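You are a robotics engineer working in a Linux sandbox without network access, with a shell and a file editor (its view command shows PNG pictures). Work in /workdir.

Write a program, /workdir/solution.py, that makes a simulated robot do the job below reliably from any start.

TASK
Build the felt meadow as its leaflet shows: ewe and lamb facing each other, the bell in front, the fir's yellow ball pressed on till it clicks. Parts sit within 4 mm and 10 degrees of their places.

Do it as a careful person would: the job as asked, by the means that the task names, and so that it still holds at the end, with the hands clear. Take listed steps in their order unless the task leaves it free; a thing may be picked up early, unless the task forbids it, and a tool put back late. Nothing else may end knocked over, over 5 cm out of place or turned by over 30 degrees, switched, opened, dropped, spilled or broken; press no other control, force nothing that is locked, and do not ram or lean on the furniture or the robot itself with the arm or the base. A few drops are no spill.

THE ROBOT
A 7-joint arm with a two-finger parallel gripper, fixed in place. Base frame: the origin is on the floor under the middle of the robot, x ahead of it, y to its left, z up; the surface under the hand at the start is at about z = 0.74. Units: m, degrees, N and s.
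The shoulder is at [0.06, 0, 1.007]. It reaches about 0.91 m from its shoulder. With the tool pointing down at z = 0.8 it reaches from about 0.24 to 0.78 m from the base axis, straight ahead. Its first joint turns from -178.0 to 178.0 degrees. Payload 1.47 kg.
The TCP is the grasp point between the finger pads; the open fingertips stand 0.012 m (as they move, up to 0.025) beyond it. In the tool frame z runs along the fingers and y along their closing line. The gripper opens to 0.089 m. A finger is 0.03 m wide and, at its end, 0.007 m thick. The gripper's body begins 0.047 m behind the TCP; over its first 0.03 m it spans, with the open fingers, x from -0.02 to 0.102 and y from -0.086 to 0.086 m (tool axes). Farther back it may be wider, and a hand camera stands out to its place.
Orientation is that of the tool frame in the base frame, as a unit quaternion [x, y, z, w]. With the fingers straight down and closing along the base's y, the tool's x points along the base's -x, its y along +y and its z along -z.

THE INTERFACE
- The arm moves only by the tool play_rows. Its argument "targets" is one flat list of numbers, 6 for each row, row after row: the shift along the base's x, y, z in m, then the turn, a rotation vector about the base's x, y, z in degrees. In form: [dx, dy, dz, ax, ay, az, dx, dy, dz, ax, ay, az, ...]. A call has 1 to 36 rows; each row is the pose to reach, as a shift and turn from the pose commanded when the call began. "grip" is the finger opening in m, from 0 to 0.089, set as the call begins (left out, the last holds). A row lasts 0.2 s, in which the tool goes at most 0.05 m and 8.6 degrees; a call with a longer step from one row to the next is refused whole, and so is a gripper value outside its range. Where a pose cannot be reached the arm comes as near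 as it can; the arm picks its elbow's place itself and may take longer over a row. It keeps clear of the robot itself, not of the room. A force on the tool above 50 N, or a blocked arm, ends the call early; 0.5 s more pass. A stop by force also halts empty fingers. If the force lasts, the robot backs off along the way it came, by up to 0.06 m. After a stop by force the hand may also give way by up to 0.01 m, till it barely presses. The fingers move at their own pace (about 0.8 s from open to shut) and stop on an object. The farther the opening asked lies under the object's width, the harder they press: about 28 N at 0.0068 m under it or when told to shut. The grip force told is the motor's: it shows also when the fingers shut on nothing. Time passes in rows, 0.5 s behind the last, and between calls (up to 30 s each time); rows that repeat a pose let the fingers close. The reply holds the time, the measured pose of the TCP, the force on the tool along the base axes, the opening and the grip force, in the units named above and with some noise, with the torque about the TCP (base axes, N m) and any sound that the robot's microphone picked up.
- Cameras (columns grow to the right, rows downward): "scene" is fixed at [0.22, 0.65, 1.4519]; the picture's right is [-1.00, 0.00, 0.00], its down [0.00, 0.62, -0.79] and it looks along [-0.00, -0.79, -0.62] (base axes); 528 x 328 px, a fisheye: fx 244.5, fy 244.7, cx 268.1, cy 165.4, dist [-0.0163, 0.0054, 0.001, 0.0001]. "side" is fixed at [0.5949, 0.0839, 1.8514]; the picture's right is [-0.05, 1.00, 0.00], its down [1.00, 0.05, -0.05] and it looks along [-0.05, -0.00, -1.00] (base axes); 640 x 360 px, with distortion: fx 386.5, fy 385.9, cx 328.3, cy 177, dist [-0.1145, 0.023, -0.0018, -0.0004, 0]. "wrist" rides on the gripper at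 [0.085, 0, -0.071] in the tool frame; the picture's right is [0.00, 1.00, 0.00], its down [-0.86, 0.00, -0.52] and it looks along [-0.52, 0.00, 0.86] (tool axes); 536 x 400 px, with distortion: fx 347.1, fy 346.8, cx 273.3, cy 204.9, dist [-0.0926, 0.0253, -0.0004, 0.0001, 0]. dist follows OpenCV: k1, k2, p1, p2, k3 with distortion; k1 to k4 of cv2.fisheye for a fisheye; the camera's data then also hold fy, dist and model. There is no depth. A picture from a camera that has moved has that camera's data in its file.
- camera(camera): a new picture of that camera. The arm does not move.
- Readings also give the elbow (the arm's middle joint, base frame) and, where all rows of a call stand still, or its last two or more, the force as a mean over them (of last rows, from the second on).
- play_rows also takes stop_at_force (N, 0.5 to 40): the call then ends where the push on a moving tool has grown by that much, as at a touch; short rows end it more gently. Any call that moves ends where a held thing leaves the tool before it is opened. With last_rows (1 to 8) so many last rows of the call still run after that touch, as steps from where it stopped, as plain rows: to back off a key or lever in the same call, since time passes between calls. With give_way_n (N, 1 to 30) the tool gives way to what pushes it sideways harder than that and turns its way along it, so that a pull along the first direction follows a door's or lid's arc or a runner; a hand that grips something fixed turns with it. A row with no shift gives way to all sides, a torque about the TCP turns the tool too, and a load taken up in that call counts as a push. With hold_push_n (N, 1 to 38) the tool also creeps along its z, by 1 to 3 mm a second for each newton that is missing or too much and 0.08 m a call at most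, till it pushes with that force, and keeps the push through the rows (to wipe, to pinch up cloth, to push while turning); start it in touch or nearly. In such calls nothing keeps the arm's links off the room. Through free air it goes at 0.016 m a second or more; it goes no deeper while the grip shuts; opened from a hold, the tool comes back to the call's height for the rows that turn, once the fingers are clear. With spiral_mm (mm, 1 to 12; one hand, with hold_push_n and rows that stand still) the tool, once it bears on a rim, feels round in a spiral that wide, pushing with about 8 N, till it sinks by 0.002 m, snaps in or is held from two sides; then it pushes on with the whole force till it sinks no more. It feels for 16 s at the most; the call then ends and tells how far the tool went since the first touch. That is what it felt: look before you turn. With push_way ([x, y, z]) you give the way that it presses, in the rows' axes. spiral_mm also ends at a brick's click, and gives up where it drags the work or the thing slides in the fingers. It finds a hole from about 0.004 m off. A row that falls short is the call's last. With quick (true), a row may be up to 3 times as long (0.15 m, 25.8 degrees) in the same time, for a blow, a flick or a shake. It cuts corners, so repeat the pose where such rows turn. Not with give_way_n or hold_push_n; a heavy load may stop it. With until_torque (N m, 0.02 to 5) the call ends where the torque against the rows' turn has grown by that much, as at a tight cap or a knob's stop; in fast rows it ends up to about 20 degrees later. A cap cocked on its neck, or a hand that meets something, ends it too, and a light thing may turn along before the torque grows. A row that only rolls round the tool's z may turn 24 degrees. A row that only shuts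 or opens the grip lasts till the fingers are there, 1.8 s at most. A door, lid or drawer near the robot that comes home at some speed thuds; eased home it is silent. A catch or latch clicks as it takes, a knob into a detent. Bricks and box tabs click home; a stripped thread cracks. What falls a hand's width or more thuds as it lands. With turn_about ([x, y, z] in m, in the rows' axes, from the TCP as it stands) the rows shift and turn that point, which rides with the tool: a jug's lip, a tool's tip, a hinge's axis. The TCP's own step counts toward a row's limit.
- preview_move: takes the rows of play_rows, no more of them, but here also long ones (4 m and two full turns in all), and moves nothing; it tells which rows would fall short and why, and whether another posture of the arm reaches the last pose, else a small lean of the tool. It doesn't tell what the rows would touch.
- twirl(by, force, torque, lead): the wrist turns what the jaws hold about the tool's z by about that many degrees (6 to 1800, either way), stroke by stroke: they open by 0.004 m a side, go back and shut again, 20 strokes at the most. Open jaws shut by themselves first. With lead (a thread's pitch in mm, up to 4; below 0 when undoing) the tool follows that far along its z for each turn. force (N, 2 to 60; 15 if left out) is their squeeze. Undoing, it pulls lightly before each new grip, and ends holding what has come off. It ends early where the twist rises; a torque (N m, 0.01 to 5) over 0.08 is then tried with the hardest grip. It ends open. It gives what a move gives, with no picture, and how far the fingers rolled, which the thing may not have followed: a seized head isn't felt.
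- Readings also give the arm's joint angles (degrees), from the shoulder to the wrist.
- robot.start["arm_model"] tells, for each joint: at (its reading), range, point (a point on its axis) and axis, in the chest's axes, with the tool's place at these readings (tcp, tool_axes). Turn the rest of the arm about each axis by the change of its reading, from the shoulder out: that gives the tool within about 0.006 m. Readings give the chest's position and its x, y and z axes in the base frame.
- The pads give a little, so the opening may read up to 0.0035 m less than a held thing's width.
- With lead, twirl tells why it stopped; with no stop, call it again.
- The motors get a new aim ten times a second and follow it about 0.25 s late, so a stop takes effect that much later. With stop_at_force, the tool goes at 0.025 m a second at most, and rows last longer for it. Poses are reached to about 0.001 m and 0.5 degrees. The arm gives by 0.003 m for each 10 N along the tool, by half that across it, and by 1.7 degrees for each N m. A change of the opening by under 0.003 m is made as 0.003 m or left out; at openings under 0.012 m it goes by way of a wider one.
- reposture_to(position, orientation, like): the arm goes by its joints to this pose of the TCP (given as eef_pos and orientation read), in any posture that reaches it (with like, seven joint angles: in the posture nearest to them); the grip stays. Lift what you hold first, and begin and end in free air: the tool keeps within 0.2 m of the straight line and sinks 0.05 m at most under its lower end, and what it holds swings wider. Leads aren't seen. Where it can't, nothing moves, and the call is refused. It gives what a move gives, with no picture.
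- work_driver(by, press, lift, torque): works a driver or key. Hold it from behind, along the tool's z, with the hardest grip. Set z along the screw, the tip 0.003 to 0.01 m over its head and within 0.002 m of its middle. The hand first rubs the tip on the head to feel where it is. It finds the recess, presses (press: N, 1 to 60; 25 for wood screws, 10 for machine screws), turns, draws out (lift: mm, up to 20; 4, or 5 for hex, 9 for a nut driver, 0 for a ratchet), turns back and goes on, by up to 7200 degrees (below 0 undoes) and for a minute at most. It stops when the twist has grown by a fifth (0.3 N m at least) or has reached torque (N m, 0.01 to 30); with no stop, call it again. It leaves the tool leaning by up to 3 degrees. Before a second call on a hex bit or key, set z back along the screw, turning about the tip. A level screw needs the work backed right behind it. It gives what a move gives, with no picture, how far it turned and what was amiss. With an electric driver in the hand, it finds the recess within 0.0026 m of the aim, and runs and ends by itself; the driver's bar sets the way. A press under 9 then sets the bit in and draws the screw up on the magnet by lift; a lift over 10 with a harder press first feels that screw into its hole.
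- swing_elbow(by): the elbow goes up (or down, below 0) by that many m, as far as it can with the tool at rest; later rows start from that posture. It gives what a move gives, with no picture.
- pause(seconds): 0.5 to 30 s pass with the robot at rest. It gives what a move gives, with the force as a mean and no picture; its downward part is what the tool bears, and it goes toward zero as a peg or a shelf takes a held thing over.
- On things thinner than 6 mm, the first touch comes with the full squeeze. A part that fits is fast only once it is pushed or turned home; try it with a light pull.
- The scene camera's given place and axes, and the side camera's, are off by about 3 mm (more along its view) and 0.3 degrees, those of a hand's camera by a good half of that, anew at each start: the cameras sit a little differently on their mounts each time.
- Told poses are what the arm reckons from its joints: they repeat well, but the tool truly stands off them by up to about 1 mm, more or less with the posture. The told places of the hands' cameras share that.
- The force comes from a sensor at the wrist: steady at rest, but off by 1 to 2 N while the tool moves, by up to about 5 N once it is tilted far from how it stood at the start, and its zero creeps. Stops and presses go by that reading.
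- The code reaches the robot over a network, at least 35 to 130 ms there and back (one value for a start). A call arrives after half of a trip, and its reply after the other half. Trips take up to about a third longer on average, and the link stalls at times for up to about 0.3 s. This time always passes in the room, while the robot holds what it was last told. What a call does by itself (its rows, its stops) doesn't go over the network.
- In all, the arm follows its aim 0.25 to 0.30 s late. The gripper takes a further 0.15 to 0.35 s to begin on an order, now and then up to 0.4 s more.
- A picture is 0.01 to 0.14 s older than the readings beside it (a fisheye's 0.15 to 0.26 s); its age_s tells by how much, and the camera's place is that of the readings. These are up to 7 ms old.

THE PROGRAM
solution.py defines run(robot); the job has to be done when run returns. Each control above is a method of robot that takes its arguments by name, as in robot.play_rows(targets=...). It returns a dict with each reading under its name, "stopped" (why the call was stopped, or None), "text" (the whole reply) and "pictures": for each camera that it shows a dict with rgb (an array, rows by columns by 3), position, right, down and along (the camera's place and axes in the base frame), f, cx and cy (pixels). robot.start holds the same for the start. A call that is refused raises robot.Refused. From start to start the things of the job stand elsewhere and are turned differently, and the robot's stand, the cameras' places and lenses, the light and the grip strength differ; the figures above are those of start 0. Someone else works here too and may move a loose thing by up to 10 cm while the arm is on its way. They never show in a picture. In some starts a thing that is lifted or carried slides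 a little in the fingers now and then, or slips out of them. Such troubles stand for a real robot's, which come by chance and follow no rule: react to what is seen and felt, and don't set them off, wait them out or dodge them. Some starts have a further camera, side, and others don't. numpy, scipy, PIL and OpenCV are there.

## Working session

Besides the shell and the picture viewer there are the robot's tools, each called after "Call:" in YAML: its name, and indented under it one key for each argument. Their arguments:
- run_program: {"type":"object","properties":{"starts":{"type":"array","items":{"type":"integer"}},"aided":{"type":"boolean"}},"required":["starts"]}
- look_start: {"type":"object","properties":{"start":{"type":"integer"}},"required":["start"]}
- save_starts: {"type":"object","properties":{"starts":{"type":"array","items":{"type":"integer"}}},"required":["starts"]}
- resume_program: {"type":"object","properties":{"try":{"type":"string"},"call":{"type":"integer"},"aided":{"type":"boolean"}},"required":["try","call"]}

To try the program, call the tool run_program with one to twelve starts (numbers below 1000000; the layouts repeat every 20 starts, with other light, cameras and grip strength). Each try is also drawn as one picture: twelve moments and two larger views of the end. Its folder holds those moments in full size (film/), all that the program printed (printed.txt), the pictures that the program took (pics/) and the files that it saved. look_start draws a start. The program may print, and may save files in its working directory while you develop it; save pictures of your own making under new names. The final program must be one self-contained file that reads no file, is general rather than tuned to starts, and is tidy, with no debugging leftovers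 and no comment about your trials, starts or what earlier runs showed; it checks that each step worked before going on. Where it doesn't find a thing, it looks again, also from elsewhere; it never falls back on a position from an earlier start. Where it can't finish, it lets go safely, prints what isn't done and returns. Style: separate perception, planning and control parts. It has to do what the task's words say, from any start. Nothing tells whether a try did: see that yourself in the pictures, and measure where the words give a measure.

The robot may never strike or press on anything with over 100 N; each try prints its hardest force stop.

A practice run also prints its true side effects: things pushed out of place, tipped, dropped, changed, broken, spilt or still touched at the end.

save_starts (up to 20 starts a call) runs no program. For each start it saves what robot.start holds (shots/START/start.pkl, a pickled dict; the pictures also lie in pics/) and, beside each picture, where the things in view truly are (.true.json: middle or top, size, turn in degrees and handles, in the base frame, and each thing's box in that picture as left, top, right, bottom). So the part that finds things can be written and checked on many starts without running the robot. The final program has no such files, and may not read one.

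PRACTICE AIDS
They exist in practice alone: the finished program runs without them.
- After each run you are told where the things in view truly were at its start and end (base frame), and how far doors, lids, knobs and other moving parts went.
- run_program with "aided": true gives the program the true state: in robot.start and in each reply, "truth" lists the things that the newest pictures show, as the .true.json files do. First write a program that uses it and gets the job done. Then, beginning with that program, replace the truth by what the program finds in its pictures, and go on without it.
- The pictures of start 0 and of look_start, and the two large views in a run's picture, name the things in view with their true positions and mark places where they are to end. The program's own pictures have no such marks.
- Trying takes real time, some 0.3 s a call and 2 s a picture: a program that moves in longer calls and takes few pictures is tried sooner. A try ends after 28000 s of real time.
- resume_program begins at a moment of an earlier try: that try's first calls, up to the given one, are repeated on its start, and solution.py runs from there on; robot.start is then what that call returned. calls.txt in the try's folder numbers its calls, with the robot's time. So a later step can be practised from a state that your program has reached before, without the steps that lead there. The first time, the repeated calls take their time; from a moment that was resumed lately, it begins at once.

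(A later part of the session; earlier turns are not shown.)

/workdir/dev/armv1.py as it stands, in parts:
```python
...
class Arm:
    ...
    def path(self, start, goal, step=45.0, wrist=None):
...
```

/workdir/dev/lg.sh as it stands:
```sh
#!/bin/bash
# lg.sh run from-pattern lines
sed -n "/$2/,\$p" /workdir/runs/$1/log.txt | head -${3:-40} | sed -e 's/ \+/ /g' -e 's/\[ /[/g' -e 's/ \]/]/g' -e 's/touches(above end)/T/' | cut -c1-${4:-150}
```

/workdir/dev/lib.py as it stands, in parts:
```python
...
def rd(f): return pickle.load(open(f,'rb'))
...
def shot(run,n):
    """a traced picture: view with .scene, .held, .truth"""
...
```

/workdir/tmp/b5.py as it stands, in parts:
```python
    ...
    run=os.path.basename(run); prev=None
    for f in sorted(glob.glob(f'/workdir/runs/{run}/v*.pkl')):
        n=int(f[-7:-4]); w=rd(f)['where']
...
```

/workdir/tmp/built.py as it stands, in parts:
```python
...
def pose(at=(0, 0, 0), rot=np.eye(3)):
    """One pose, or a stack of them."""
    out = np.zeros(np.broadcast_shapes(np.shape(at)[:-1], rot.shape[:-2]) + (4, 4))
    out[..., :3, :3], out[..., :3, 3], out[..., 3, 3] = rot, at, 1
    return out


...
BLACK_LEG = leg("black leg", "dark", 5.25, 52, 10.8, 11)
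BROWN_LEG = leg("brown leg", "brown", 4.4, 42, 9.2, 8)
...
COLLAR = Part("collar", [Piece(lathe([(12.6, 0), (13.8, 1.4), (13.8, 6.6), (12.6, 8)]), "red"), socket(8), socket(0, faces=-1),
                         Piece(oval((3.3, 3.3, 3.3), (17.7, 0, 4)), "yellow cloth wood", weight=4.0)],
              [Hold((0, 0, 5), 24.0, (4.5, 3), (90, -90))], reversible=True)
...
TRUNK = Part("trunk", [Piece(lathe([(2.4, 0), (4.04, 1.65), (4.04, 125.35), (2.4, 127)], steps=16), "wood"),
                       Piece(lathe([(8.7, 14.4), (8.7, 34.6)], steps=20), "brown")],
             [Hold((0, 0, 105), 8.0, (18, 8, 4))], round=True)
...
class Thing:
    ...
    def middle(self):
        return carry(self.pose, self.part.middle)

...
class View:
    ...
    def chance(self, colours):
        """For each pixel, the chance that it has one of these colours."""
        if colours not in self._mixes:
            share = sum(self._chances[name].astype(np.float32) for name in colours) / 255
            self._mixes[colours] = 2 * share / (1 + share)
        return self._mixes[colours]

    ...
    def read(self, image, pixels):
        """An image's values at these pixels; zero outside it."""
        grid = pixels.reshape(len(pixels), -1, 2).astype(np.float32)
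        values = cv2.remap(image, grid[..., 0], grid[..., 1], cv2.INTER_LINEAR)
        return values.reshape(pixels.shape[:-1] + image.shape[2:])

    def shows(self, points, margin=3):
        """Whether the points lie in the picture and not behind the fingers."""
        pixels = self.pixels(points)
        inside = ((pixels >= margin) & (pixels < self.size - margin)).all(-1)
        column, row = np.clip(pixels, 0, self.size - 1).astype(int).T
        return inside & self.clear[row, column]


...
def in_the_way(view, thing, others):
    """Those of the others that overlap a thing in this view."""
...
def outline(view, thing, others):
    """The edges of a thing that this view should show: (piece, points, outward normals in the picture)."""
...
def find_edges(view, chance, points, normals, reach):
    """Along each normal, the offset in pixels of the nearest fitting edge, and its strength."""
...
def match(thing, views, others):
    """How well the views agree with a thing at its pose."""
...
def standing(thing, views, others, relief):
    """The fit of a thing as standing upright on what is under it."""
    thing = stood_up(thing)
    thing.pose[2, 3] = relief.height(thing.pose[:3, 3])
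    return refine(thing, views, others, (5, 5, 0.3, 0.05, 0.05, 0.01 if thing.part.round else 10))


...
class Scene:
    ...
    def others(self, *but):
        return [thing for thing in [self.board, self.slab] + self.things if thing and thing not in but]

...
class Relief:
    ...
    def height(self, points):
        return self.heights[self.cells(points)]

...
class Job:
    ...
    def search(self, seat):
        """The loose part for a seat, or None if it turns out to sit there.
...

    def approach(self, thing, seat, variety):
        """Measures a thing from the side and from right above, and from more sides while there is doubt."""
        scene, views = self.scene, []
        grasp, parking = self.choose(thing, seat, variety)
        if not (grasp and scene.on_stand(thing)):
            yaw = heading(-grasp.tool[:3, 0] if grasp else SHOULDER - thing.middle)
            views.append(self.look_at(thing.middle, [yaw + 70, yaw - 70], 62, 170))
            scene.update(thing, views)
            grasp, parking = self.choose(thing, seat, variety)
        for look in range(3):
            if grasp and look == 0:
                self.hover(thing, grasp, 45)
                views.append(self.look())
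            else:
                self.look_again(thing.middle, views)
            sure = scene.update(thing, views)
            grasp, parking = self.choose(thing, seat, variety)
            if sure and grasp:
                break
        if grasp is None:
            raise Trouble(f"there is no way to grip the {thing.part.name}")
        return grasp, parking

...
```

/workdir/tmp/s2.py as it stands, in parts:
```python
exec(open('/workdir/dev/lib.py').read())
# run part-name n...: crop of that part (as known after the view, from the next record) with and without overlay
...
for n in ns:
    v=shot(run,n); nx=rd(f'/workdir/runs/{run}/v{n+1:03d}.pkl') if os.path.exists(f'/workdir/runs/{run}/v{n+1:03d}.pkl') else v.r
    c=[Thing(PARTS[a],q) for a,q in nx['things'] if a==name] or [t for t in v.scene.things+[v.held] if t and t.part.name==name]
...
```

View /workdir/tmp/a.png

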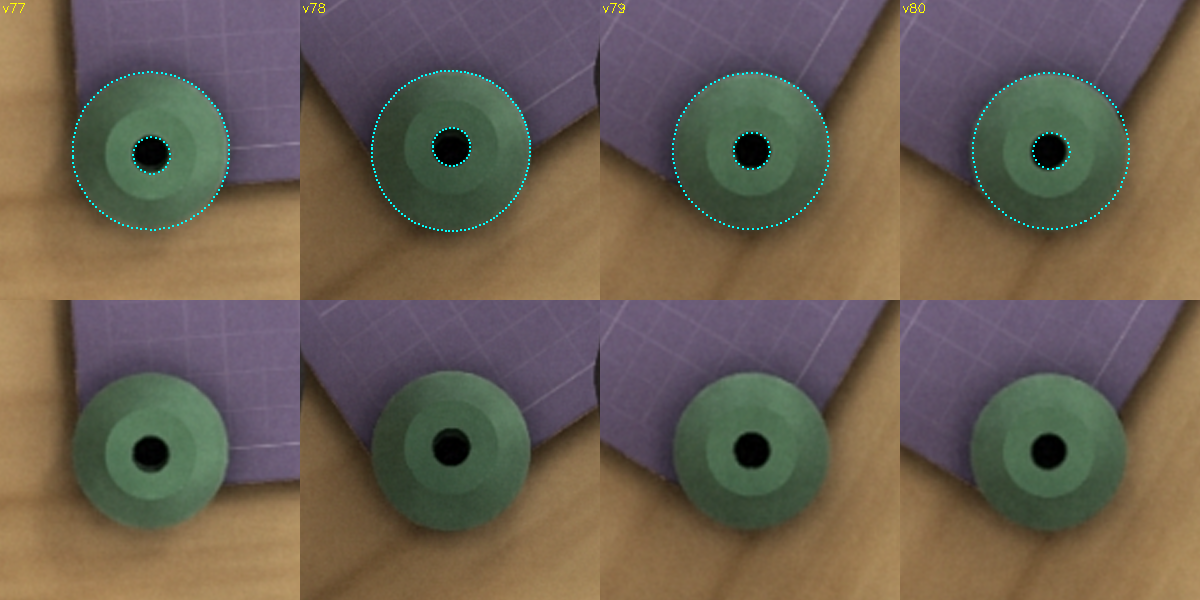

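```bash
cd /workdir && cat > tmp/b8.py <<'E'
exec(open('/workdir/dev/lib.py').read())
import collections
D=collections.defaultdict(list)
for run in sorted(glob.glob('/workdir/runs/022*')):
    run=os.path.basename(run)
    for f in sorted(glob.glob(f'/workdir/runs/{run}/v*.pkl')):
        r=rd(f); n=int(f[-7:-4])
        if 'approach' not in r['where'] or not os.path.exists(f[:-7]+f'{n+1:03d}.pkl'): continue
        v=shot(run,n); sc=v.scene
        for t in sc.things:
            if t.part in (BLACK_LEG,BROWN_LEG,TRUNK,COLLAR) or t in sc.seated.values() or t.tilt>6 or sc.ground.height(t.pose[:3,3])<748 or not v.shows(t.middle[None],50)[0]: continue
            if np.linalg.norm(v.at-t.middle)>330: continue
            s=standing(t,[v],sc.others(t),sc.ground); s=standing(s,[v],sc.others(t),sc.ground)
            if match(s,[v],sc.others(t)).score<0.7: continue
            for piece,P,N in outline(v,s,in_the_way(v,s,sc.others(t))):
                o,w=find_edges(v,v.chance(piece.colours),P,N,3); k=w>0.4
                if k.sum()>6 and (piece is t.part.pieces[0] or piece.faces is not None):
                    D[t.part.name,t.part.pieces.index(piece)].append((347/np.linalg.norm(v.at-t.middle),np.mean(o[k]),int(run[9:])))
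pickle.dump(dict(D),open('tmp/b8.pkl','wb'))
for k,a in sorted(D.items()):
    a=np.array(a); 
    if len(a)<8: continue
    near=a[:,0]>1.6; print(k,len(a),'near px %.2f (%.2f) mm %.2f'%(a[near,1].mean(),a[near,1].std(),(a[near,1]/a[near,0]).mean()),' far px %.2f'%a[~near,1].mean())
E
time python tmp/b8.py 2>&1 | grep -v Warn
```

```text
  near=a[:,0]>1.6; print(k,len(a),'near px %.2f (%.2f) mm %.2f'%(a[near,1].mean(),a[near,1].std(),(a[near,1]/a[near,0]).mean()),' far px %.2f'%a[~near,1].mean())
  ret = ret.dtype.type(ret / rcount)
("ewe's body", 0) 25 near px 0.28 (0.13) mm 0.16  far px nan
("ewe's head", 0) 44 near px 0.49 (0.25) mm 0.24  far px 0.17
("lamb's body", 0) 21 near px 0.20 (0.21) mm 0.10  far px nan
("lamb's head", 0) 56 near px 0.15 (0.28) mm 0.07  far px -0.27
('large tier', 0) 27 near px 0.76 (0.16) mm 0.40  far px -0.03
('large tier', 1) 27 near px -0.43 (0.34) mm -0.23  far px -0.36
('largest tier', 0) 24 near px 0.70 (0.13) mm 0.35  far px 0.10
('largest tier', 1) 24 near px -0.44 (0.30) mm -0.23  far px -0.30
('small tier', 0) 38 near px 0.68 (0.28) mm 0.38  far px 0.19
('small tier', 1) 38 near px -0.51 (0.26) mm -0.29  far px -0.60
('smallest tier', 0) 41 near px 0.44 (0.18) mm 0.23  far px 0.44
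('smallest tier', 1) 41 near px -0.49 (0.29) mm -0.27  far px -0.51
('tail pompom', 0) 46 near px 0.35 (0.06) mm 0.18  far px nan
('yellow ball', 0) 20 near px -0.06 (0.38) mm -0.04  far px -0.30
real	1m7.052s
user	1m54.054s
sys	0m7.171s
```

```bash
cd /workdir && for s in 0 14 15 3; do echo == $s; dev/lg.sh 022_start$s "update yellow" 11 125; done
```

```text
== 0
[858s c507] v89 update yellow ball True d[0.2 0.8 -0.8] tilt0 m1.00/0.96/0.99 TRUE[-0.1 0.2 -0.1] tilt0
[860s c509] v90 update yellow ball True d[0.1 -0.3 0.7] tilt3 m1.00/0.96/0.98 m1.00/0.95/0.95 TRUE[-0.1 0.4 -0.8] tilt0
[873s c518] TAKE yellow ball h0 at[0. 0. 19.1] ang[44.1 -2.7 0.2] w18.5 gf5.0
[876s c520] v91 held d[-0.4 -0.2 0.7] r[0. 0.1 0.] m0.82/0.82/0.71 
[876s c520] v91 base d[0.5 -0.1 -0.] r[0.1 0.2 0.] m0.19/0.98/0.98
[883s c524] insert True short0.0 T[12.2, 11.2] ang[40.9 0.6 -0.3] F[0.2 0.8 1.6]
[888s c528] v92 seated yellow ball NONE d[1.8 -3.1 7.3] r[1.3 0.8 -0.] m1.00/0.99/0.87 
[891s c530] v93 seated yellow ball NONE d[0. -4.7 4.1] r[2. 0.2 0.] m1.00/0.99/0.85 
[896s c532] v94 seated yellow ball NONE d[-0.2 -4.7 3.9] r[1.9 -0. 0.] m1.00/0.99/0.87 TRUE[-0. -4.9 3.2] tilt37
[896s c532] raise the yellow ball does not sit in its place ['run', 'run', 'build', 'fill', 'step', 'confirm']
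Trouble with the yellow ball: the yellow ball does not sit in its place
== 14
[740s c493] v83 update yellow ball True d[-0.2 -0.1 -1.8] tilt0 m1.00/0.96/0.96 
[742s c495] v84 update yellow ball True d[0.1 -0. 0.3] tilt5 m1.00/0.96/0.96 m1.00/0.97/0.94 
[753s c504] TAKE yellow ball h0 at[-0. 0. 19.1] ang[19.5 -2.5 -1.] w18.7 gf5.5
[755s c506] v85 held d[-1. -0.2 1.3] r[0. -0.1 0.] m0.85/0.79/0.73 
[755s c506] v85 base d[0.3 -0.5 0.] r[0.2 0.1 0.] m0.24/0.98/0.95
[761s c509] insert True short0.0 T[7.3] ang[17.4 -7. 0.4] F[-0.1 0.2 -0.5]
[766s c513] v86 seated yellow ball NONE d[0.5 -0.7 2.2] r[0.3 0.2 -0.] m1.00/0.09/0.25 
[769s c515] v87 seated yellow ball NONE d[0.4 -0.2 3.7] r[0.1 0.2 0.] m1.00/0.08/0.18 
[772s c517] v88 seated yellow ball NONE d[0.7 0.1 4.2] r[0. 0.3 -0.] m1.00/0.06/0.22 
[772s c517] raise the yellow ball does not sit in its place ['run', 'run', 'build', 'fill', 'step', 'confirm']
Trouble with the yellow ball: the yellow ball does not sit in its place
== 15
[743s c484] v83 update yellow ball True d[-0. 0.7 -1.8] tilt0 m1.00/0.97/0.96 
[745s c486] v84 update yellow ball True d[0.3 -0.6 1.1] tilt2 m1.00/0.96/0.95 m1.00/0.96/0.93 
[755s c494] TAKE yellow ball h0 at[-4. 0. 19.1] ang[26.1 -8.2 -2.3] w18.9 gf3.8
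[758s c496] v85 held d[-0.9 -0. 1.7] r[-0. -0.3 -0.] m0.87/0.77/0.73 
[758s c496] v85 base d[-0.1 -0.2 0.] r[0.1 -0.1 0.] m0.24/0.96/0.97
[766s c501] insert True short0.0 T[12.9, 11.7] ang[24.1 -7.6 -0.2] F[0.1 0.4 0.5]
[772s c505] v86 seated yellow ball ok d[0.5 1.8 2.6] r[-0.7 0.2 -0.] m1.00/0.99/0.90 
[794s c524] PRESSED yellow ball click False
[797s c527] v87 seated yellow ball NONE d[-0. 0. 0.2] r[-0. -0. 0.] m1.00/0.01/0.12 
[800s c529] v88 seated yellow ball NONE d[0. 0.1 -0.2] r[-0. -0. 0.] m1.00/0.00/0.11 
[807s c531] v89 seated yellow ball NONE d[0.3 0.2 0.8] r[-0.1 0.1 -0.] m1.00/0.00/0.12 
== 3
[691s c451] v80 update yellow ball True d[0. -1. -0.6] tilt0 m1.00/0.96/0.98 
[693s c453] v81 update yellow ball True d[-0. 0. -0.2] tilt5 m1.00/0.97/0.98 m1.00/0.97/0.97 
[704s c461] TAKE yellow ball h0 at[-4. 0. 19.1] ang[-20.6 -2.2 0.8] w17.8 gf3.8
[708s c463] v82 held d[-0.9 -0.1 0.6] r[-0. -0.1 0.] m0.80/0.85/0.73 
[708s c463] v82 base d[-0.2 0.2 0.] r[-0.1 -0.1 -0.] m0.25/0.99/0.93
[722s c473] insert True short0.0 T[13.8, 13.2, 12.9, 12.5] ang[-13.6 -7.6 0.1] F[-0.1 -0.2 -0.4]
[727s c477] v83 seated yellow ball NONE d[-0.5 0.1 2.6] r[-0. -0.2 0.] m1.00/0.01/0.06 
[730s c479] v84 seated yellow ball NONE d[-0.6 -0.4 4.5] r[0.2 -0.3 0.] m1.00/0.01/0.11 
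[733s c481] v85 seated yellow ball NONE d[-0.6 -0.5 4.5] r[0.2 -0.3 0.] m1.00/0.08/0.12 
[733s c481] raise the yellow ball does not sit in its place ['run', 'run', 'build', 'fill', 'step', 'confirm']
Trouble with the yellow ball: the yellow ball does not sit in its place
```

```bash
cd /workdir && grep -h -o "TAKE \(yellow\|tail\).*" runs/0[12]*/log.txt | sed -e 's/ \+/ /g' -e 's/ang\[.*\]//' | awk '{print $2,$(NF-1),$NF}' | sort | uniq | tr '\n' ';'; echo; grep -il "ball\|pompom" runs/00*/printed.txt runs/01*/printed.txt; grep -i -h -A4 "ball" runs/01[0-4]*/printed.txt | cut -c1-130 | head -50
```

```text
tail w13.3 gf2.6;tail w13.5 gf4.1;tail w13.7 gf3.0;tail w13.7 gf3.5;tail w13.7 gf3.7;tail w13.7 gf4.1;tail w13.9 gf4.0;tail w14.0 gf3.0;tail w14.0 gf4.2;tail w14.0 gf4.4;tail w14.0 gf4.6;tail w14.0 gf4.7;tail w14.0 gf5.2;tail w14.1 gf5.0;tail w14.1 gf5.3;tail w14.3 gf2.3;tail w14.3 gf3.9;tail w14.4 gf2.4;tail w14.4 gf3.5;tail w14.4 gf4.0;tail w14.4 gf4.4;tail w14.4 gf4.5;tail w14.4 gf4.8;tail w14.8 gf2.3;tail w15.1 gf1.5;tail w15.1 gf2.3;tail w15.3 gf1.9;tail w15.6 gf1.4;tail w15.6 gf1.6;tail w15.6 gf1.9;yellow w17.8 gf3.8;yellow w17.8 gf5.2;yellow w17.9 gf5.4;yellow w18.5 gf4.1;yellow w18.5 gf4.7;yellow w18.5 gf5.0;yellow w18.7 gf5.5;yellow w18.7 gf6.0;yellow w18.9 gf3.8;yellow w18.9 gf4.3;yellow w19.7 gf1.8;
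runs/009_start9/printed.txt
runs/010_start9/printed.txt
runs/012_start9/printed.txt
runs/013_start29/printed.txt
runs/013_start49/printed.txt
runs/013_start69/printed.txt
runs/018_start9/printed.txt
runs/019_start3/printed.txt
runs/019_start9/printed.txt
ball at        t=229.8 p=[ 384.1 -406.7  775.8] ang=[90.  -0.1 -0.2] F=[0.0, 0.1, 0.0] T=[-0.02, 0.01, 0.03] w=0.0396 gf=0.2 
      | mean force: [-0.06, -0.12, -0.06]
ball shut      t=231.2 p=[ 384.1 -406.7  775.8] ang=[90.  -0.1 -0.2] F=[-0.1, 0.0, -0.2] T=[-0.01, -0.01, 0.03] w=0.0192 gf=1.6 
      | mean force: [-0.08, 0.04, -0.08]
ball lift      t=232.8 p=[ 384.3 -407.1  796.5] ang=[89.9 -0.   0.2] F=[-0.2, 0.2, 0.0] T=[-0.04, -0.02, 0.02] w=0.0196 gf=1.6 
      | mean force: [-0.28, 0.27, 0.07]
line [0.0004 0.0003 0.0004] [ 0.0818 -0.1281 -0.23  ] [78.1, -24.5, -11.0, 125.4, 123.3, 59.6, -121.7]
line [-0.0002  0.0002 -0.0006] [-0.0627 -0.0096  0.15  ] [79.6, -14.3, -5.1, 111.6, 127.8, 52.8, -122.0]
shown          t=246.8 p=[  98.3  557.9 1403.9] ang=[ 117.9  -65.1 -180. ] F=[0.8, -0.4, -0.1] T=[-0.03, -0.05, 0.16] w=0.0196 gf=
--
ball shut    t=625 p=[ 384.1 -406.6  775.8] ang=[120.  -0.   0.] F=[-0.19, 0.27, -0.12] T=[-0.05, -0.02, 0.01] w=0.0152 gf=28.1 
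      | stops so far: 1, the hardest at 58 N
STOP stopped in row 5: the force on the tool changed by as much as was asked; the commanded pose now lies on the row's line, as fa
ball d=-0.1  t=637 p=[396.6  24.1 911.6] ang=[-180.    -0.    -0.3] F=[-0.2, -0.3, 0.8] T=[0.02, -0.04, 0.02] w=0.0152 gf=27.9 sto
      | stops so far: 1, the hardest at 58 N
      | stopped in row 5: the force on the tool changed by as much as was asked; the commanded pose now lies on the row's line, as
ball spiral d=0.3 t=654 p=[395.2  24.2 911.2] ang=[179.7   0.   -0.1] F=[-0.23, -0.1, 5.95] T=[-0.02, -0.04, 0.02] w=0.0152 gf=28.
      | the tool went since the first touch: [-0.0019, -0.0002, 0.0]
      | stops so far: 1, the hardest at 58 N
STOP stopped in row 3: the force on the tool changed by as much as was asked; the commanded pose now lies on the row's line, as fa
ball d=0.1   t=655 p=[394.8  23.7 911.4] ang=[179.7   0.1  -0.1] F=[-0.1, -0.3, 0.5] T=[0.03, 0.01, 0.01] w=0.0152 gf=27.7 stopped
      | stops so far: 1, the hardest at 58 N
      | stopped in row 3: the force on the tool changed by as much as was asked; the commanded pose now lies on the row's line, as
STOP stopped in row 3: the force on the tool changed by as much as was asked; the commanded pose now lies on the row's line, as fa
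ball d=-0.1  t=656 p=[394.4  23.8 911.6] ang=[179.7   0.1  -0.1] F=[-0.5, -0.4, 0.6] T=[0.05, -0.07, 0.02] w=0.0152 gf=27.6 stoppe
      | stops so far: 1, the hardest at 58 N
      | stopped in row 3: the force on the tool changed by as much as was asked; the commanded pose now lies on the row's line, as
press        t=657 p=[394.   24.2 911.6] ang=[179.7   0.   -0.1] F=[-0.3, -0.3, 2.5] T=[0.03, -0.04, 0.02] w=0.0152 gf=27.9 
      | stops so far: 1, the hardest at 58 N
--
ball shut    t=49 p=[ 384.9 -406.8  776.7] ang=[120.4   0.   -0.3] F=[-0.37, -0.2, 0.13] T=[0.04, -0.05, 0.0] w=0.0151 gf=28.0 
touch        t=64 p=[395.9  23.6 912.4] ang=[179.8   0.3  -0.1] F=[-0.5, -0.3, 0.3] T=[0.05, -0.08, 0.0] w=0.0151 gf=28.0 5: the f
press        t=65 p=[395.6  24.5 911.8] ang=[179.9   0.3  -0.1] F=[0.1, -0.1, 1.5] T=[0.06, -0.02, 0.01] w=0.0151 gf=28.0 
press        t=66 p=[396.   24.6 910.6] ang=[179.8   0.3  -0.1] F=[-0.7, -0.1, 5.8] T=[0.0, -0.08, 0.02] w=0.0148 gf=28.4 
press        t=67 p=[396.3  24.  910.7] ang=[179.9   0.1   0. ] F=[-0.6, -0.2, 9.1] T=[0.02, -0.05, 0.01] w=0.0148 gf=27.5 
--
ball shut    t=62 p=[ 384.4 -406.5  776. ] ang=[120.    0.2  -0.1] F=[-0.13, 0.39, 0.36] T=[-0.05, -0.01, 0.0] w=0.0156 gf=27.5 
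touch        t=75 p=[396.1  24.8 911.9] ang=[179.9  -0.1   0.3] F=[-0.5, 0.0, 0.4] T=[0.01, -0.07, -0.01] w=0.0156 gf=27.8 6: the 
press        t=76 p=[396.5  25.  910.9] ang=[179.9  -0.2   0.3] F=[-0.5, 0.6, 7.2] T=[0.0, -0.03, 0.0] w=0.0156 gf=28.5 
press        t=77 p=[396.2  25.2 910.4] ang=[179.9  -0.2   0.3] F=[0.3, 0.3, 7.0] T=[-0.05, 0.04, -0.01] w=0.0156 gf=28.0 
press        t=78 p=[397.3  24.7 910.4] ang=[179.9  -0.5   0.3] F=[0.0, 0.3, 10.2] T=[-0.06, -0.04, 0.0] w=0.0156 gf=28.0 
--
ball shut    t=63 p=[ 383.8 -405.9  775.8] ang=[120.3   0.2   0.4] F=[-0.08, 0.03, 0.1] T=[0.0, -0.01, -0.01] w=0.0152 gf=28.0 
touch        t=78 p=[395.9  24.1 911.5] ang=[-179.7   -0.1    0.3] F=[0.2, 0.2, 1.1] T=[-0.02, 0.03, 0.0] w=0.0147 gf=28.0 7: the 
press        t=79 p=[396.3  24.2 911.2] ang=[-179.8   -0.3    0.3] F=[0.2, -0.1, 4.4] T=[-0.04, 0.02, 0.0] w=0.0147 gf=28.1 
press        t=80 p=[396.5  24.1 910.5] ang=[-179.8   -0.3    0.3] F=[0.0, 0.0, 6.7] T=[-0.01, -0.03, 0.0] w=0.0147 gf=28.0 
press        t=81 p=[397.8  23.8 910.1] ang=[179.8  -0.3  -0.1] F=[0.1, -0.3, 9.5] T=[0.03, -0.01, 0.0] w=0.0147 gf=27.5 
```

```bash
cd /workdir && dev/lg.sh 022_start10 "update tail" 22 125; dev/lg.sh 022_start8 "update tail" 10 125; dev/lg.sh 022_start17 "update tail" 10 125
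```

```text
[337s c228] v42 update tail pompom True d[-0.4 0.1 -1.9] tilt0 m1.00/0.92/0.93 TRUE[0.2 0.5 0.5] tilt0
[339s c230] v43 update tail pompom True d[0.3 0.4 0.7] tilt8 m1.00/0.91/0.93 m1.00/0.92/0.90 TRUE[-0.1 -0.1 -0.2] tilt0
[348s c237] NOHOLD w11.2 gf27.5 for 18.0
[349s c238] raise the grip on the tail pompom is not as planned ['run', 'build', 'fill', 'step', 'take']
Trouble with the tail pompom: the grip on the tail pompom is not as planned
[353s c241] v44 update tail pompom True d[-0.9 -0.2 -0.7] tilt0 m1.00/0.91/0.91 TRUE[0.8 0.3 0.5] tilt0
[355s c243] v45 update tail pompom True d[0.8 0.2 1.4] tilt6 m1.00/0.90/0.94 m1.00/0.91/0.90 TRUE[-0. -0.1 -1.] tilt0
[364s c249] NOHOLD w11.2 gf19.4 for 18.0
[365s c250] raise the grip on the tail pompom is not as planned ['run', 'build', 'fill', 'step', 'take']
Trouble with the tail pompom: the grip on the tail pompom is not as planned
[369s c253] v46 update tail pompom True d[0.2 -0.8 -1.4] tilt0 m1.00/0.99/0.98 TRUE[-0.2 -0.2 0.5] tilt0
[371s c255] v47 update tail pompom True d[-0.2 0.4 0.9] tilt8 m1.00/0.98/0.98 m1.00/0.97/0.97 TRUE[0.2 -0.7 -0.4] tilt0
[380s c261] TAKE tail pompom h0 at[-4. 0. 20.5] ang[-24.5 -1.1 5.1] w13.7 gf3.7
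[386s c265] PARKED
[389s c267] v48 update tail pompom True d[-0.7 0.1 -0.8] tilt0 m1.00/0.89/0.88 TRUE[1.2 0.1 0.5] tilt0
[391s c269] v49 update tail pompom True d[0.5 0.1 0.8] tilt9 m1.00/0.89/0.88 m1.00/0.88/0.86 TRUE[0.8 0.2 -0.3] tilt0
[401s c276] NOHOLD w11.2 gf22.5 for 18.0
[402s c277] raise the grip on the tail pompom is not as planned ['run', 'build', 'fill', 'step', 'take']
Trouble with the tail pompom: the grip on the tail pompom is not as planned
[407s c280] v50 update tail pompom True d[0.1 0.4 -0.8] tilt0 m1.00/0.99/0.96 TRUE[-0.5 -0.4 0.5] tilt0
[409s c282] v51 update tail pompom True d[-0.9 0.8 2.5] tilt23 m1.00/0.99/0.98 m1.00/0.97/0.99 TRUE[0.9 -1.5 -1.9] tilt0
[418s c288] NOHOLD w11.5 gf22.0 for 18.0
[386s c262] v51 update tail pompom True d[-1.1 -0.4 -2.2] tilt0 m1.00/0.88/0.79 TRUE[2.5 0.4 0.5] tilt94
[391s c264] v52 update tail pompom True d[0.6 1. 1.9] tilt118 m1.00/0.85/0.78 m1.00/0.80/0.81 TRUE[0.9 0.3 0.8] tilt94
[401s c271] TAKE tail pompom h0 at[-8. 0. 22.] ang[-55.3 -35.8 5.8] w13.7 gf3.0
[410s c275] PARKED
[413s c277] v53 update tail pompom True d[5.4 -26.3 -2.3] tilt152 m1.00/0.93/0.96 TRUE[1.6 1.1 0.5] tilt138
[417s c279] v54 update tail pompom True d[-0.4 -0.4 -0.9] tilt167 m1.00/0.94/0.95 m1.00/0.97/0.90 TRUE[1.6 1.3 1.6] tilt138
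[430s c285] TAKE tail pompom h0 at[-11.5 0. 22.] ang[118. -54.8 6.2] w13.9 gf4.0
[439s c289] PARKED
[442s c291] v55 update tail pompom True d[-13. 1.9 -6.4] tilt150 m1.00/0.89/0.95 TRUE[1.5 1. 0.7] tilt168
[445s c293] v56 update tail pompom True d[-0. 0.7 1.3] tilt160 m1.00/0.87/0.96 m1.00/0.91/0.97 TRUE[1.4 0. -0.5] tilt168
[403s c267] v44 update tail pompom True d[-0.7 -1. -1.5] tilt0 m1.00/0.99/0.97 TRUE[0.8 -1. 0.5] tilt0
[405s c269] v45 update tail pompom True d[0.3 0.1 0.5] tilt10 m1.00/0.98/0.98 m1.00/0.99/0.98 TRUE[0.7 -1.3 -0.] tilt0
[419s c278] TAKE tail pompom h0 at[-4. 0. 20.5] ang[-50.3 2.6 1.5] w14.0 gf3.0
[426s c282] PARKED
[429s c284] v46 update tail pompom True d[-0.7 0.5 -1.3] tilt0 m1.00/0.99/0.97 TRUE[-0. -0.3 0.5] tilt0
[430s c286] v47 update tail pompom True d[-0. 0.4 0.3] tilt3 m1.00/0.99/0.94 m1.00/0.99/0.96 TRUE[0.1 -0.7 0.2] tilt0
[439s c291] NOHOLD w11.2 gf27.9 for 18.0
[440s c292] raise the grip on the tail pompom is not as planned ['run', 'build', 'fill', 'step', 'take']
Trouble with the tail pompom: the grip on the tail pompom is not as planned
[444s c295] v48 update tail pompom True d[0.1 -0.2 -0.3] tilt0 m1.00/0.99/0.97 TRUE[-0.1 -0.5 0.5] tilt0
```

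```bash
cd /workdir && for s in 29 69; do grep -v "^      | \(stops\|stopped\|mean\)" runs/013_start$s/printed.txt | sed -n '/^touch/,$p' | sed -e 's/ \+/ /g' -e 's/ang=\[[^]]*\]//' -e 's/T=\[[^]]*\]//' | cut -c1-90 | head -24; done; grep -n "ball" runs/013_start29/solution.py | head; sed -n '/^def run/,$p' runs/013_start29/solution.py | head -30
```

```text
touch t=64 p=[395.9 23.6 912.4]  F=[-0.5, -0.3, 0.3]  w=0.0151 gf=28.0 5: the force on the
press t=65 p=[395.6 24.5 911.8]  F=[0.1, -0.1, 1.5]  w=0.0151 gf=28.0 
press t=66 p=[396. 24.6 910.6]  F=[-0.7, -0.1, 5.8]  w=0.0148 gf=28.4 
press t=67 p=[396.3 24. 910.7]  F=[-0.6, -0.2, 9.1]  w=0.0148 gf=27.5 
press t=68 p=[397.3 24.1 910.3]  F=[-0.8, -0.3, 12.9]  w=0.0148 gf=27.9 
press t=70 p=[398.3 23.8 910.5]  F=[-0.3, -0.5, 16.6]  w=0.0148 gf=27.7 
press t=71 p=[399.1 24. 910.1]  F=[-0.4, -0.4, 19.8]  w=0.0148 gf=28.0 
press t=72 p=[400.1 24. 909.9]  F=[-0.1, -0.2, 23.1]  w=0.0148 gf=27.5 
press t=73 p=[400. 24.2 909.4]  F=[-0.1, -0.2, 25.1]  w=0.0143 gf=27.9 
press t=74 p=[401.1 24.1 908.1]  F=[0.0, 0.0, 27.1]  w=0.0143 gf=27.4 
press t=75 p=[400.1 23.8 905.2]  F=[0.0, 0.1, 24.6]  w=0.0143 gf=27.7 
press t=76 p=[398.1 24.4 897.7]  F=[-0.4, -0.2, 15.7]  w=0.0143 gf=27.3 
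press t=77 p=[395.3 24.1 887.8]  F=[0.2, -0.1, -0.2]  w=0.0143 gf=27.9 
press t=78 p=[395.8 24.2 886.2]  F=[0.0, -0.2, 0.4]  w=0.0143 gf=28.3 
press t=79 p=[395.8 23.9 884.2]  F=[-0.1, -0.2, 0.2]  w=0.0143 gf=27.9 
time: 79.4
eef_pos: [0.3958, 0.0239, 0.8842]
orientation: [1.0, -0.002, -0.003, -0.001]
force: [-0.1, -0.2, 0.2]
wrist_torque: [0.01, -0.11, 0.0]
grip_width: 0.0143
gripper_force: 27.9
joint angles: [-55.2, -34.6, 57.5, 148.6, 34.7, 57.4, -23.4]
elbow: [0.015, 0.143, 1.264]
touch t=78 p=[395.9 24.1 911.5]  F=[0.2, 0.2, 1.1]  w=0.0147 gf=28.0 7: the force on the t
press t=79 p=[396.3 24.2 911.2]  F=[0.2, -0.1, 4.4]  w=0.0147 gf=28.1 
press t=80 p=[396.5 24.1 910.5]  F=[0.0, 0.0, 6.7]  w=0.0147 gf=28.0 
press t=81 p=[397.8 23.8 910.1]  F=[0.1, -0.3, 9.5]  w=0.0147 gf=27.5 
press t=82 p=[398.2 24.3 910.1]  F=[0.3, -0.1, 12.6]  w=0.0147 gf=28.1 
press t=83 p=[398.6 24.1 910.3]  F=[0.1, -0.2, 16.0]  w=0.0147 gf=28.0 
press t=84 p=[400.1 24. 910.1]  F=[0.3, -0.3, 19.2]  w=0.0147 gf=28.2 
press t=85 p=[400.7 24.6 909.9]  F=[0.5, -0.4, 22.7]  w=0.0147 gf=27.5 
press t=86 p=[402.4 24.4 909.7]  F=[0.5, -0.4, 24.5]  w=0.0147 gf=28.0 
press t=87 p=[402.2 24.4 908.6]  F=[0.4, -0.6, 26.4]  w=0.0145 gf=28.2 
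press t=88 p=[402.2 24.1 907.5]  F=[0.5, -0.3, 27.2]  w=0.0145 gf=28.2 
press t=89 p=[401.9 24.3 904.4]  F=[0.3, -0.1, 25.4]  w=0.0145 gf=28.0 
press t=90 p=[399.7 24.2 896. ]  F=[0.0, 0.1, 15.1]  w=0.0145 gf=27.8 
press t=91 p=[395.8 24.3 884.9]  F=[-0.3, -0.2, 0.5]  w=0.0145 gf=27.7 
press t=92 p=[395.9 24.2 883.2]  F=[-0.3, -0.3, 0.5]  w=0.0145 gf=27.9 
time: 92.1
eef_pos: [0.3959, 0.0242, 0.8832]
orientation: [1.0, -0.002, -0.001, -0.001]
force: [-0.3, -0.3, 0.5]
wrist_torque: [0.04, 0.03, 0.0]
grip_width: 0.0145
gripper_force: 27.9
joint angles: [-9.8, -19.5, 13.9, 150.8, 6.3, 48.5, -0.7]
elbow: [0.013, 0.0211, 1.3001]
123:    take(a,'ball',[384.1,-406.4,751],120,22,z=0.96); R=down(180); p=S(112,35,885.5+2)/1000+[0,0,tip(0.015)]
130:    a.shot('ball_pressed'); a.rows([(a.p+[0,0,a.last['force'][2]*0.0005],a.R)]*2); rep(a,'relax'); a.grip(0.04); a.go(a.p+[0,0,0.05],step=0.015)
def run(robot):
    a=Arm(robot); Y=SY+90; T0=time.time()
    take(a,'trunk',[390.3,-310.2,880-30],180,8,z=1.06); put(a,'trunk',S(112,35,772+97),180,8,13,z=1.06)
    take(a,'ball',[384.1,-406.4,751],120,22,z=0.96); R=down(180); p=S(112,35,885.5+2)/1000+[0,0,tip(0.015)]
    over(a,p,R,0.96); a.go(p+[0,0,0.002],R,step=0.01,hold=1); settle(a,p+[0,0,0.002],R)
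    a.go(p+[0,0,-0.012],R,step=0.001,stop_at_force=3); rep(a,'touch')
    for k in range(14):
        a.rows([(a.p+[0,0,-0.002],a.R)]*2); rep(a,'press')
        if a.last['force'][2]>42 or a.last['stopped'] or 'click' in a.last['text']: break
    print(a.last['text'], [k for k in a.last])
    a.shot('ball_pressed'); a.rows([(a.p+[0,0,a.last['force'][2]*0.0005],a.R)]*2); rep(a,'relax'); a.grip(0.04); a.go(a.p+[0,0,0.05],step=0.015)
    for y,h in zip((81,37,-7,-51),[(-113,6.5),(-113,33.5),(-67,6.5),(-67,33.5)]):
        take(a,'black',[320,y-.3,805-18],Y,10.5,z=0.96); put(a,'black',S(*h,772+34),Y,10.5,13,z=0.96)
    take(a,'ewe',[543.4,235.2,761],-102.98,53,z=1.0); put(a,'ewe',S(-90,20,811+12),SY,53,9,z=1.0)
    take(a,'tail',[560.5,100.3,750.5],180,18,gy=14,z=0.97); put(a,'tail',S(-90-34.2,20,802+58.9+1.5),SY+90,18,9.5,gy=14,z=0.97,fmax=2,step=0.001)
    take(a,'collar',[455.5,143.0,756.5],-80.1,24,z=0.97); put(a,'collar',S(-90+27,20,802+71.5+1),SY,24,19,z=0.97)
    take(a,'ehead',np.r_[453.7,215.5,753]+rz(-102).apply([9,0,0]),-102,26,z=0.97); put(a,'ehead',S(-90+27+8.8+9,20,802+71.5+4),SY,26,11,z=0.97)
    for k,yaw in enumerate((180,120)):
        p,R=a.view(slab(-60,20,0.85),yaw,40,0.22); over(a,p,R,1.0,grip=0.088); a.go(p,R,hold=2); a.shot(f'done{k}')
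    print('real',T0,time.time()-T0)
```

```bash
cd /workdir && cat > dev/stats.py <<'E'
import re,glob,sys,collections,numpy as np
np.set_printoptions(precision=1,suppress=True,linewidth=200)
V=lambda s:np.array(s.split(),float)
H=collections.defaultdict(list); I=collections.defaultdict(list); S=collections.defaultdict(list)
for f in sorted(glob.glob(f'/workdir/runs/{sys.argv[1]}*/log.txt')):
    part=None; first=False
    for l in open(f):
        m=re.search(r'TAKE (.*) h\d',l)
        if m: part=m[1]; first=True
        m=re.search(r'held d\[(.*?)\] r\[(.*?)\].*TRUE\[(.*?)\]',l)
        if m and first: H[part].append(np.r_[V(m[3])+V(m[1]),V(m[3])]); first=False
        m=re.search(r'insert (\w+) short(\S+) T\[(.*?)\]',l)
        if m: T=[float(x) for x in m[3].split(',') if x]; I[part].append((len(T) if m[1]=='True' else -1, T[-1] if T and m[2]=='0.0' else np.nan))
        m=re.search(r'seated (.*) ok d\[(.*?)\] r\[(.*?)\] m(.*?)/(.*?)/(\S+)',l)
        if m: S[m[1]].append(np.r_[V(m[2])[2],float(m[5]),float(m[6])])
for p in I:
    h=np.array(H[p]); i=np.array(I[p]); s=np.array(S[p])
    print(f'{p[:12]:12s}','feels',''.join('X' if n<0 else str(min(int(n),9)) for n in i[:,0])[:48],'end %.1f+-%.1f'%(np.nanmean(np.r_[i[:,1],[np.nan]]),np.nanstd(np.r_[i[:,1],[np.nan]])) if np.isfinite(i[:,1]).any() else '', 'high %.1f+-%.1f'%(s[:,0].mean(),s[:,0].std()) if len(s) else '')
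    if len(h)>2 and len(sys.argv)>2: print('      before',h[:,:3].mean(0),h[:,:3].std(0),'after',h[:,3:].mean(0),h[:,3:].std(0))
E
python dev/stats.py 022 1
```

```text
black leg    feels 177111111111115112119198119121828521226111261151 end 5.7+-0.4 high -0.6+-0.4
      before [ 0.1  0.2 -0.1] [0.6 0.5 0.4] after [ 0.2  0.2 -0.4] [0.5 0.5 0.6]
brown leg    feels 911111112111111112911111711111111111211119112111 end 6.0+-0.6 high -0.2+-0.4
      before [-0.1  0.2 -0.1] [0.5 0.6 0.4] after [-0.1  0.1  0. ] [0.5 0.6 0.6]
ewe's body   feels 111211111111 end 6.7+-0.7 high 1.0+-0.8
      before [-0.1 -0.3  0.1] [0.8 0.4 1.3] after [ 0.  -0.2  0.1] [0.7 0.4 1.1]
lamb's body  feels 182999947119 end 7.7+-1.2 high 0.6+-1.1
      before [ 0.6  0.  -0.2] [1.2 0.3 1.4] after [0.1 0.  0.6] [0.7 0.3 2. ]
tail pompom  feels 11110220222 end 5.7+-2.6 high -0.4+-0.9
      before [-0.1  0.   0. ] [0.6 0.5 0.9] after [ 0.4  0.  -0.4] [0.8 0.5 0.6]
collar       feels 3111111101 end 4.5+-0.6 high -1.4+-1.1
      before [-1.1  0.   0.2] [0.5 0.3 0.3] after [-0.2  0.  -0.8] [0.5 0.3 0.6]
ewe's head   feels 1111111111 end 6.6+-0.7 high 0.7+-0.5
      before [-0.  -0.2  0.5] [0.4 0.4 0.4] after [-0.2 -0.1  1.1] [0.4 0.4 0.8]
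lamb's head  feels 1111111111 end 6.4+-0.4 high 0.6+-0.7
      before [0.1 0.  0.6] [0.4 0.4 0.2] after [-0.2 -0.1  1.4] [0.4 0.4 0.5]
trunk        feels 1211111111 end 6.4+-0.6 high 0.2+-0.7
      before [-0.2  0.1  0.2] [0.6 0.5 0.3] after [-0.2  0.1  0.4] [0.6 0.5 0.5]
largest tier feels 0000000100  high 1.7+-1.3
      before [-0.2  0.   0.5] [0.5 0.4 0.4] after [-0.1  0.   0.5] [0.4 0.4 0.6]
large tier   feels 0020111011 end 6.7+-0.6 high 1.3+-1.1
      before [-0.3  0.2  1.1] [1.  0.3 0.9] after [-0.4  0.3  0.9] [0.7 0.3 0.9]
small tier   feels 12121112 end 6.7+-2.5 high 1.4+-1.0
      before [-2.2  0.1  3. ] [1.1 0.2 1.6] after [-1.6  0.1  1.7] [1.1 0.1 1.5]
smallest tie feels 1111X111 end 5.4+-2.7 high 2.0+-1.7
yellow ball  feels 22124422 end 11.2+-1.6 high 3.6+-3.6
```

```bash
cd /workdir && for s in 0 5 7 10 14 1; do grep -B1 -A3 "TAKE lamb's body" runs/022_start$s/log.txt | sed -e 's/ \+/ /g' -e 's/\[ /[/g' -e 's/ \]/]/g' -e 's/^\[[^]]*\] //' -e 's/update lamb.s body True//' -e 's/, / /g'| cut -c1-130; done
```

```text
v39  d[-0. -0.3 0.5] tilt13 m0.96/0.95/0.74 m0.95/0.96/0.74 TRUE[0.3 0.7 0.4] tilt13 yaw0
TAKE lamb's body h0 at[-4. 0. 16.8] ang[58.3 -11.9 8.] w40.0 gf27.5
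PARKED
v40  d[-0.2 -0. 0.] tilt0 m0.97/0.96/0.84 TRUE[-0.8 0.6 0.1] tilt0 yaw0
v41  d[0.1 0.2 0.2] tilt0 m0.97/0.97/0.85 m0.95/0.95/0.82 TRUE[-0.9 0.5 -0.1] tilt0 yaw0
TAKE lamb's body h0 at[0. 0. 12.8] ang[49.5 -0. -0.] w40.0 gf27.8
v42 held d[0.2 -0.1 -0.1] r[0. -0.4 -0.3] m0.84/0.96/0.57 TRUE[-0.6 0.3 0.2] tilt0 yaw-0
v42 base d[0.1 0.1 0.] r[0. -0. -0.1] m0.35/0.97/0.70
insert True short0.0 T[6.4] ang[-121.7 -0.3 0.1] F[0.2 0.3 1.8]
v39  d[-0.1 0.2 -0.3] tilt0 m0.95/0.96/0.77 m0.94/0.96/0.71 TRUE[-0.1 0.5 0.4] tilt0 yaw0
TAKE lamb's body h0 at[0. 0. 12.8] ang[-15.3 0. 0.] w40.0 gf28.1
v40 held d[0.4 -0.1 -1.2] r[0.1 -0.5 0.3] m0.81/0.95/0.57 TRUE[-0.6 0.6 1.] tilt0 yaw-0
v40 base d[-0.4 0.2 0.] r[0. -0. 0.1] m0.35/0.97/0.70
insert True short0.0 T[6.8] ang[-108.7 -0.7 0.1] F[0. 0.3 0.8]
v48  d[0.2 -0.1 0.1] tilt0 m0.94/0.91/0.85 m0.96/0.94/0.87 TRUE[0.1 -0.7 -0.5] tilt0 yaw1
TAKE lamb's body h0 at[0. 0. 12.8] ang[91.1 -0. -0.] w39.9 gf28.6
v49 held d[0.1 -0.3 -1.] r[0.4 1.8 -0.] m0.77/0.87/0.46 TRUE[1.7 0.4 -2.4] tilt1 yaw-0
v49 base d[-0.6 0.9 0.] r[0. -0. -0.] m0.43/0.98/0.49
insert True short0.0 T[11.0] ang[72. 1.7 -0.3] F[-0.6 0. 4.9]
v39  d[0.5 0.2 0.9] tilt0 m0.97/0.93/0.75 m0.94/0.96/0.82 TRUE[-0.8 0.3 -0.9] tilt0 yaw-0
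TAKE lamb's body h0 at[0. 0. 12.8] ang[52.8 -0. 0.] w40.0 gf27.3
v40 held d[-2.8 0.1 1.8] r[0. -2.1 -0.1] m0.85/0.87/0.22 TRUE[0.9 -0.4 -4.7] tilt1 yaw0
v40 base d[2.1 -1.4 0.] r[0. -0. 0.2] m0.36/0.97/0.61
insert True short0.0 T[8.5 8.0] ang[-106.1 -1.7 -0.2] F[0.2 0. 0.]
v39  d[0.1 -0.1 -0.] tilt0 m0.94/0.93/0.88 m0.96/0.95/0.87 TRUE[-0.2 -0.9 -0.5] tilt0 yaw-0
TAKE lamb's body h0 at[0. 0. 12.8] ang[49.1 -0. -0.] w40.0 gf27.3
v40 held d[1.2 -0. -1.5] r[0.2 -0. -0.1] m0.73/0.92/0.83 TRUE[0.3 0. 1.9] tilt0 yaw-0
v40 base d[-0. 0.7 0.] r[0. -0. -0.] m0.45/0.98/0.58
insert True short0.0 T[16.7 16.7 15.1 15.0 15.7 15.7 17.1 17.0 16.9 16.6 15.3 15.2 14.4 8.1] ang[65.4 0.2 0.4] F[0.3 0. 0.7]
v39  d[0.3 0.1 0.6] tilt0 m0.97/0.89/0.75 m0.95/0.95/0.81 TRUE[-0.2 0.4 -0.4] tilt0 yaw-0
TAKE lamb's body h0 at[0. 0. 12.8] ang[55.6 -0. 0.] w40.2 gf26.2
v40 held d[-0.2 -0. 0.1] r[0. -0.5 0.2] m0.84/0.95/0.61 TRUE[-0.7 -0.4 1.] tilt0 yaw0
v40 base d[1.1 -0.2 0.] r[0. -0. -0.1] m0.35/0.96/0.67
insert True short0.0 T[14.1 13.7 14.8 14.6 14.0 14.2 13.9 6.7] ang[-114.7 -0.3 0.2] F[-0.3 -0.1 0.7]
```

```bash
cd /workdir && dev/lg.sh 022_start17 "update largest" 36 135 | grep -v "update"; dev/lg.sh 022_start15 "update largest" 30 135 | grep -v update
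```

```text
[633s c418] TAKE largest tier h0 at[0. 0. 17.3] ang[-25.5 0. -0.] w56.7 gf27.4
[635s c420] v70 held d[-0.2 -0. -0.3] r[0.1 -2.8 0.] m0.96/0.96/0.86 TRUE[-0.6 0.1 0.8] tilt0
[635s c420] v70 base d[0.5 -0.3 0.] r[0.1 0.2 0.] m0.86/0.76/0.86
[648s c424] insert True short24.3 T[] ang[-31.2 -2.9 0.3] F[-0.4 -0.1 0.]
[653s c428] v71 seated largest tier ok d[1.2 -0.1 2.7] r[-0.2 0.5 -0.] m0.92/0.98/0.91 TRUE[-0.2 -0.5 -0.4] tilt0
[675s c438] TAKE large tier h0 at[8. 0. 18.8] ang[-115. 15. -0.] w47.9 gf28.1
[677s c440] v74 held d[-1.1 -0. 0.6] r[-0.1 1.6 0.] m0.96/0.99/0.88 TRUE[0.3 0.5 -0.5] tilt0
[677s c440] v74 base d[0.1 0.4 0.] r[-0.2 0.1 -0.] m0.46/0.92/0.93
[690s c444] insert True short0.0 T[5.5] ang[-61.5 16.7 -0.1] F[-0.8 0.3 0.9]
[696s c448] v75 seated large tier ok d[1.3 0.2 2.8] r[-0.3 0.6 -0.] m0.86/0.97/0.67 
[712s c458] TAKE small tier h0 at[0. 0. 20.] ang[-22.9 0. -0.] w39.9 gf27.6
[714s c460] v78 held d[-1.1 -0. 1.3] r[0.1 0.8 -0.] m0.98/0.94/0.88 
[714s c460] v78 base d[0.1 -0.8 0.] r[0.3 0. 0.] m0.35/0.99/0.94
[728s c466] insert True short0.0 T[5.0] ang[-16.1 0.9 -0.1] F[-0.7 -0.2 0.6]
[733s c470] v79 seated small tier ok d[1.8 0.3 2.6] r[0.6 1.1 -0.] m0.87/0.95/0.62 
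[751s c483] TAKE smallest tier h0 at[0. 0. 20.6] ang[38.3 0. 0.] w30.4 gf27.5
[754s c485] v82 held d[-0.9 0. -0.1] r[0. 0.2 0.] m0.97/0.85/0.89 
[754s c485] v82 base d[0.2 0.7 0.] r[-0.3 0.1 -0.] m0.30/0.99/0.94
[766s c491] insert False short0.0 T[12.0] ang[58.9 0.6 0.4] F[-0.5 0.1 -0.2]
[770s c492] NOHOLD w0.0 gf22.9 for 30.4
[770s c492] raise the smallest tier is not in the hand as planned ['run', 'build', 'fill', 'step', 'put', 'sight']
Trouble with the smallest tier: the smallest tier is not in the hand as planned
[774s c495] v83 seated smallest tier NONE d[0.2 0.7 1.3] r[0.1 0. 0.] m0.80/0.04/0.11 
[776s c497] v84 seated smallest tier NONE d[0.3 0.6 1.5] r[0.1 0.1 0.] m0.80/0.02/0.09 
[779s c499] v85 seated smallest tier NONE d[-0.2 0.7 0.9] r[-0. -0.3 0.] m0.81/0.02/0.07 
[592s c393] TAKE largest tier h0 at[-4. 0. 18.8] ang[6.4 -15. -0.] w57.6 gf26.1
[594s c395] v65 held d[-0.1 -0.1 -0.1] r[0.6 -2.1 0.] m0.97/0.89/0.92 TRUE[-0.2 0.2 0.6] tilt1
[594s c395] v65 base d[1.1 0.1 0.] r[-0. 0.6 0.] m0.64/0.78/0.94
[607s c399] insert True short21.7 T[] ang[9.4 -16.6 0.9] F[-0.4 -0.3 0.3]
[612s c403] v66 seated largest tier ok d[-0. 0.5 3.4] r[-0.7 0.3 -0.] m0.86/0.98/0.94 TRUE[0.1 0. -1.] tilt0
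[615s c405] v67 seated largest tier ok d[0.1 -0.1 0.9] r[0.2 0.4 -0.] m0.89/0.99/0.88 TRUE[0.1 0. -1.] tilt0
[634s c418] TAKE large tier h0 at[-4. 0. 20.3] ang[-5.4 -22.5 0.] w47.6 gf25.9
[636s c420] v71 held d[0.9 -0. -0.4] r[0.1 -1.6 0.] m0.95/0.88/0.90 TRUE[-1.3 0.5 1.6] tilt1
[636s c420] v71 base d[-1.1 -0.4 0.] r[0.2 -0.5 -0.] m0.28/0.98/0.88
[652s c427] insert True short0.0 T[6.8] ang[-5.5 -23.7 0.1] F[-0.6 -0.1 0.7]
[657s c431] v72 seated large tier ok d[1.2 0.4 2.1] r[0.6 0.9 -0.] m0.87/0.98/0.66 
[680s c448] TAKE small tier h0 at[-4. 0. 21.5] ang[7.7 -36.9 -0.9] w38.4 gf25.9
[683s c450] v77 held d[-0.5 -0.3 1.3] r[-0.2 0.1 0.] m0.94/0.80/0.76 TRUE[-2.3 0.2 2.1] tilt1
[683s c450] v77 base d[0.8 0.2 0.] r[-0.1 0.4 0.] m0.29/0.99/0.91
[698s c457] insert True short0.0 T[8.7, 8.7] ang[8.8 -36.8 -0.3] F[-0.8 0.1 1.1]
[704s c461] v78 seated small tier ok d[0.3 0. 2.] r[-1. 0.1 0.] m0.84/0.99/0.58 
[722s c473] TAKE smallest tier h0 at[0. 0. 22.1] ang[16.3 -7.5 -0.] w30.4 gf25.7
[724s c475] v81 held d[-0.3 -0. 0.6] r[0.2 0.1 0.] m0.98/0.90/0.93 TRUE[0.2 0. -0.6] tilt0
[724s c475] v81 base d[0.1 -0.1 0.] r[0. 0. -0.] m0.30/0.99/0.96
```

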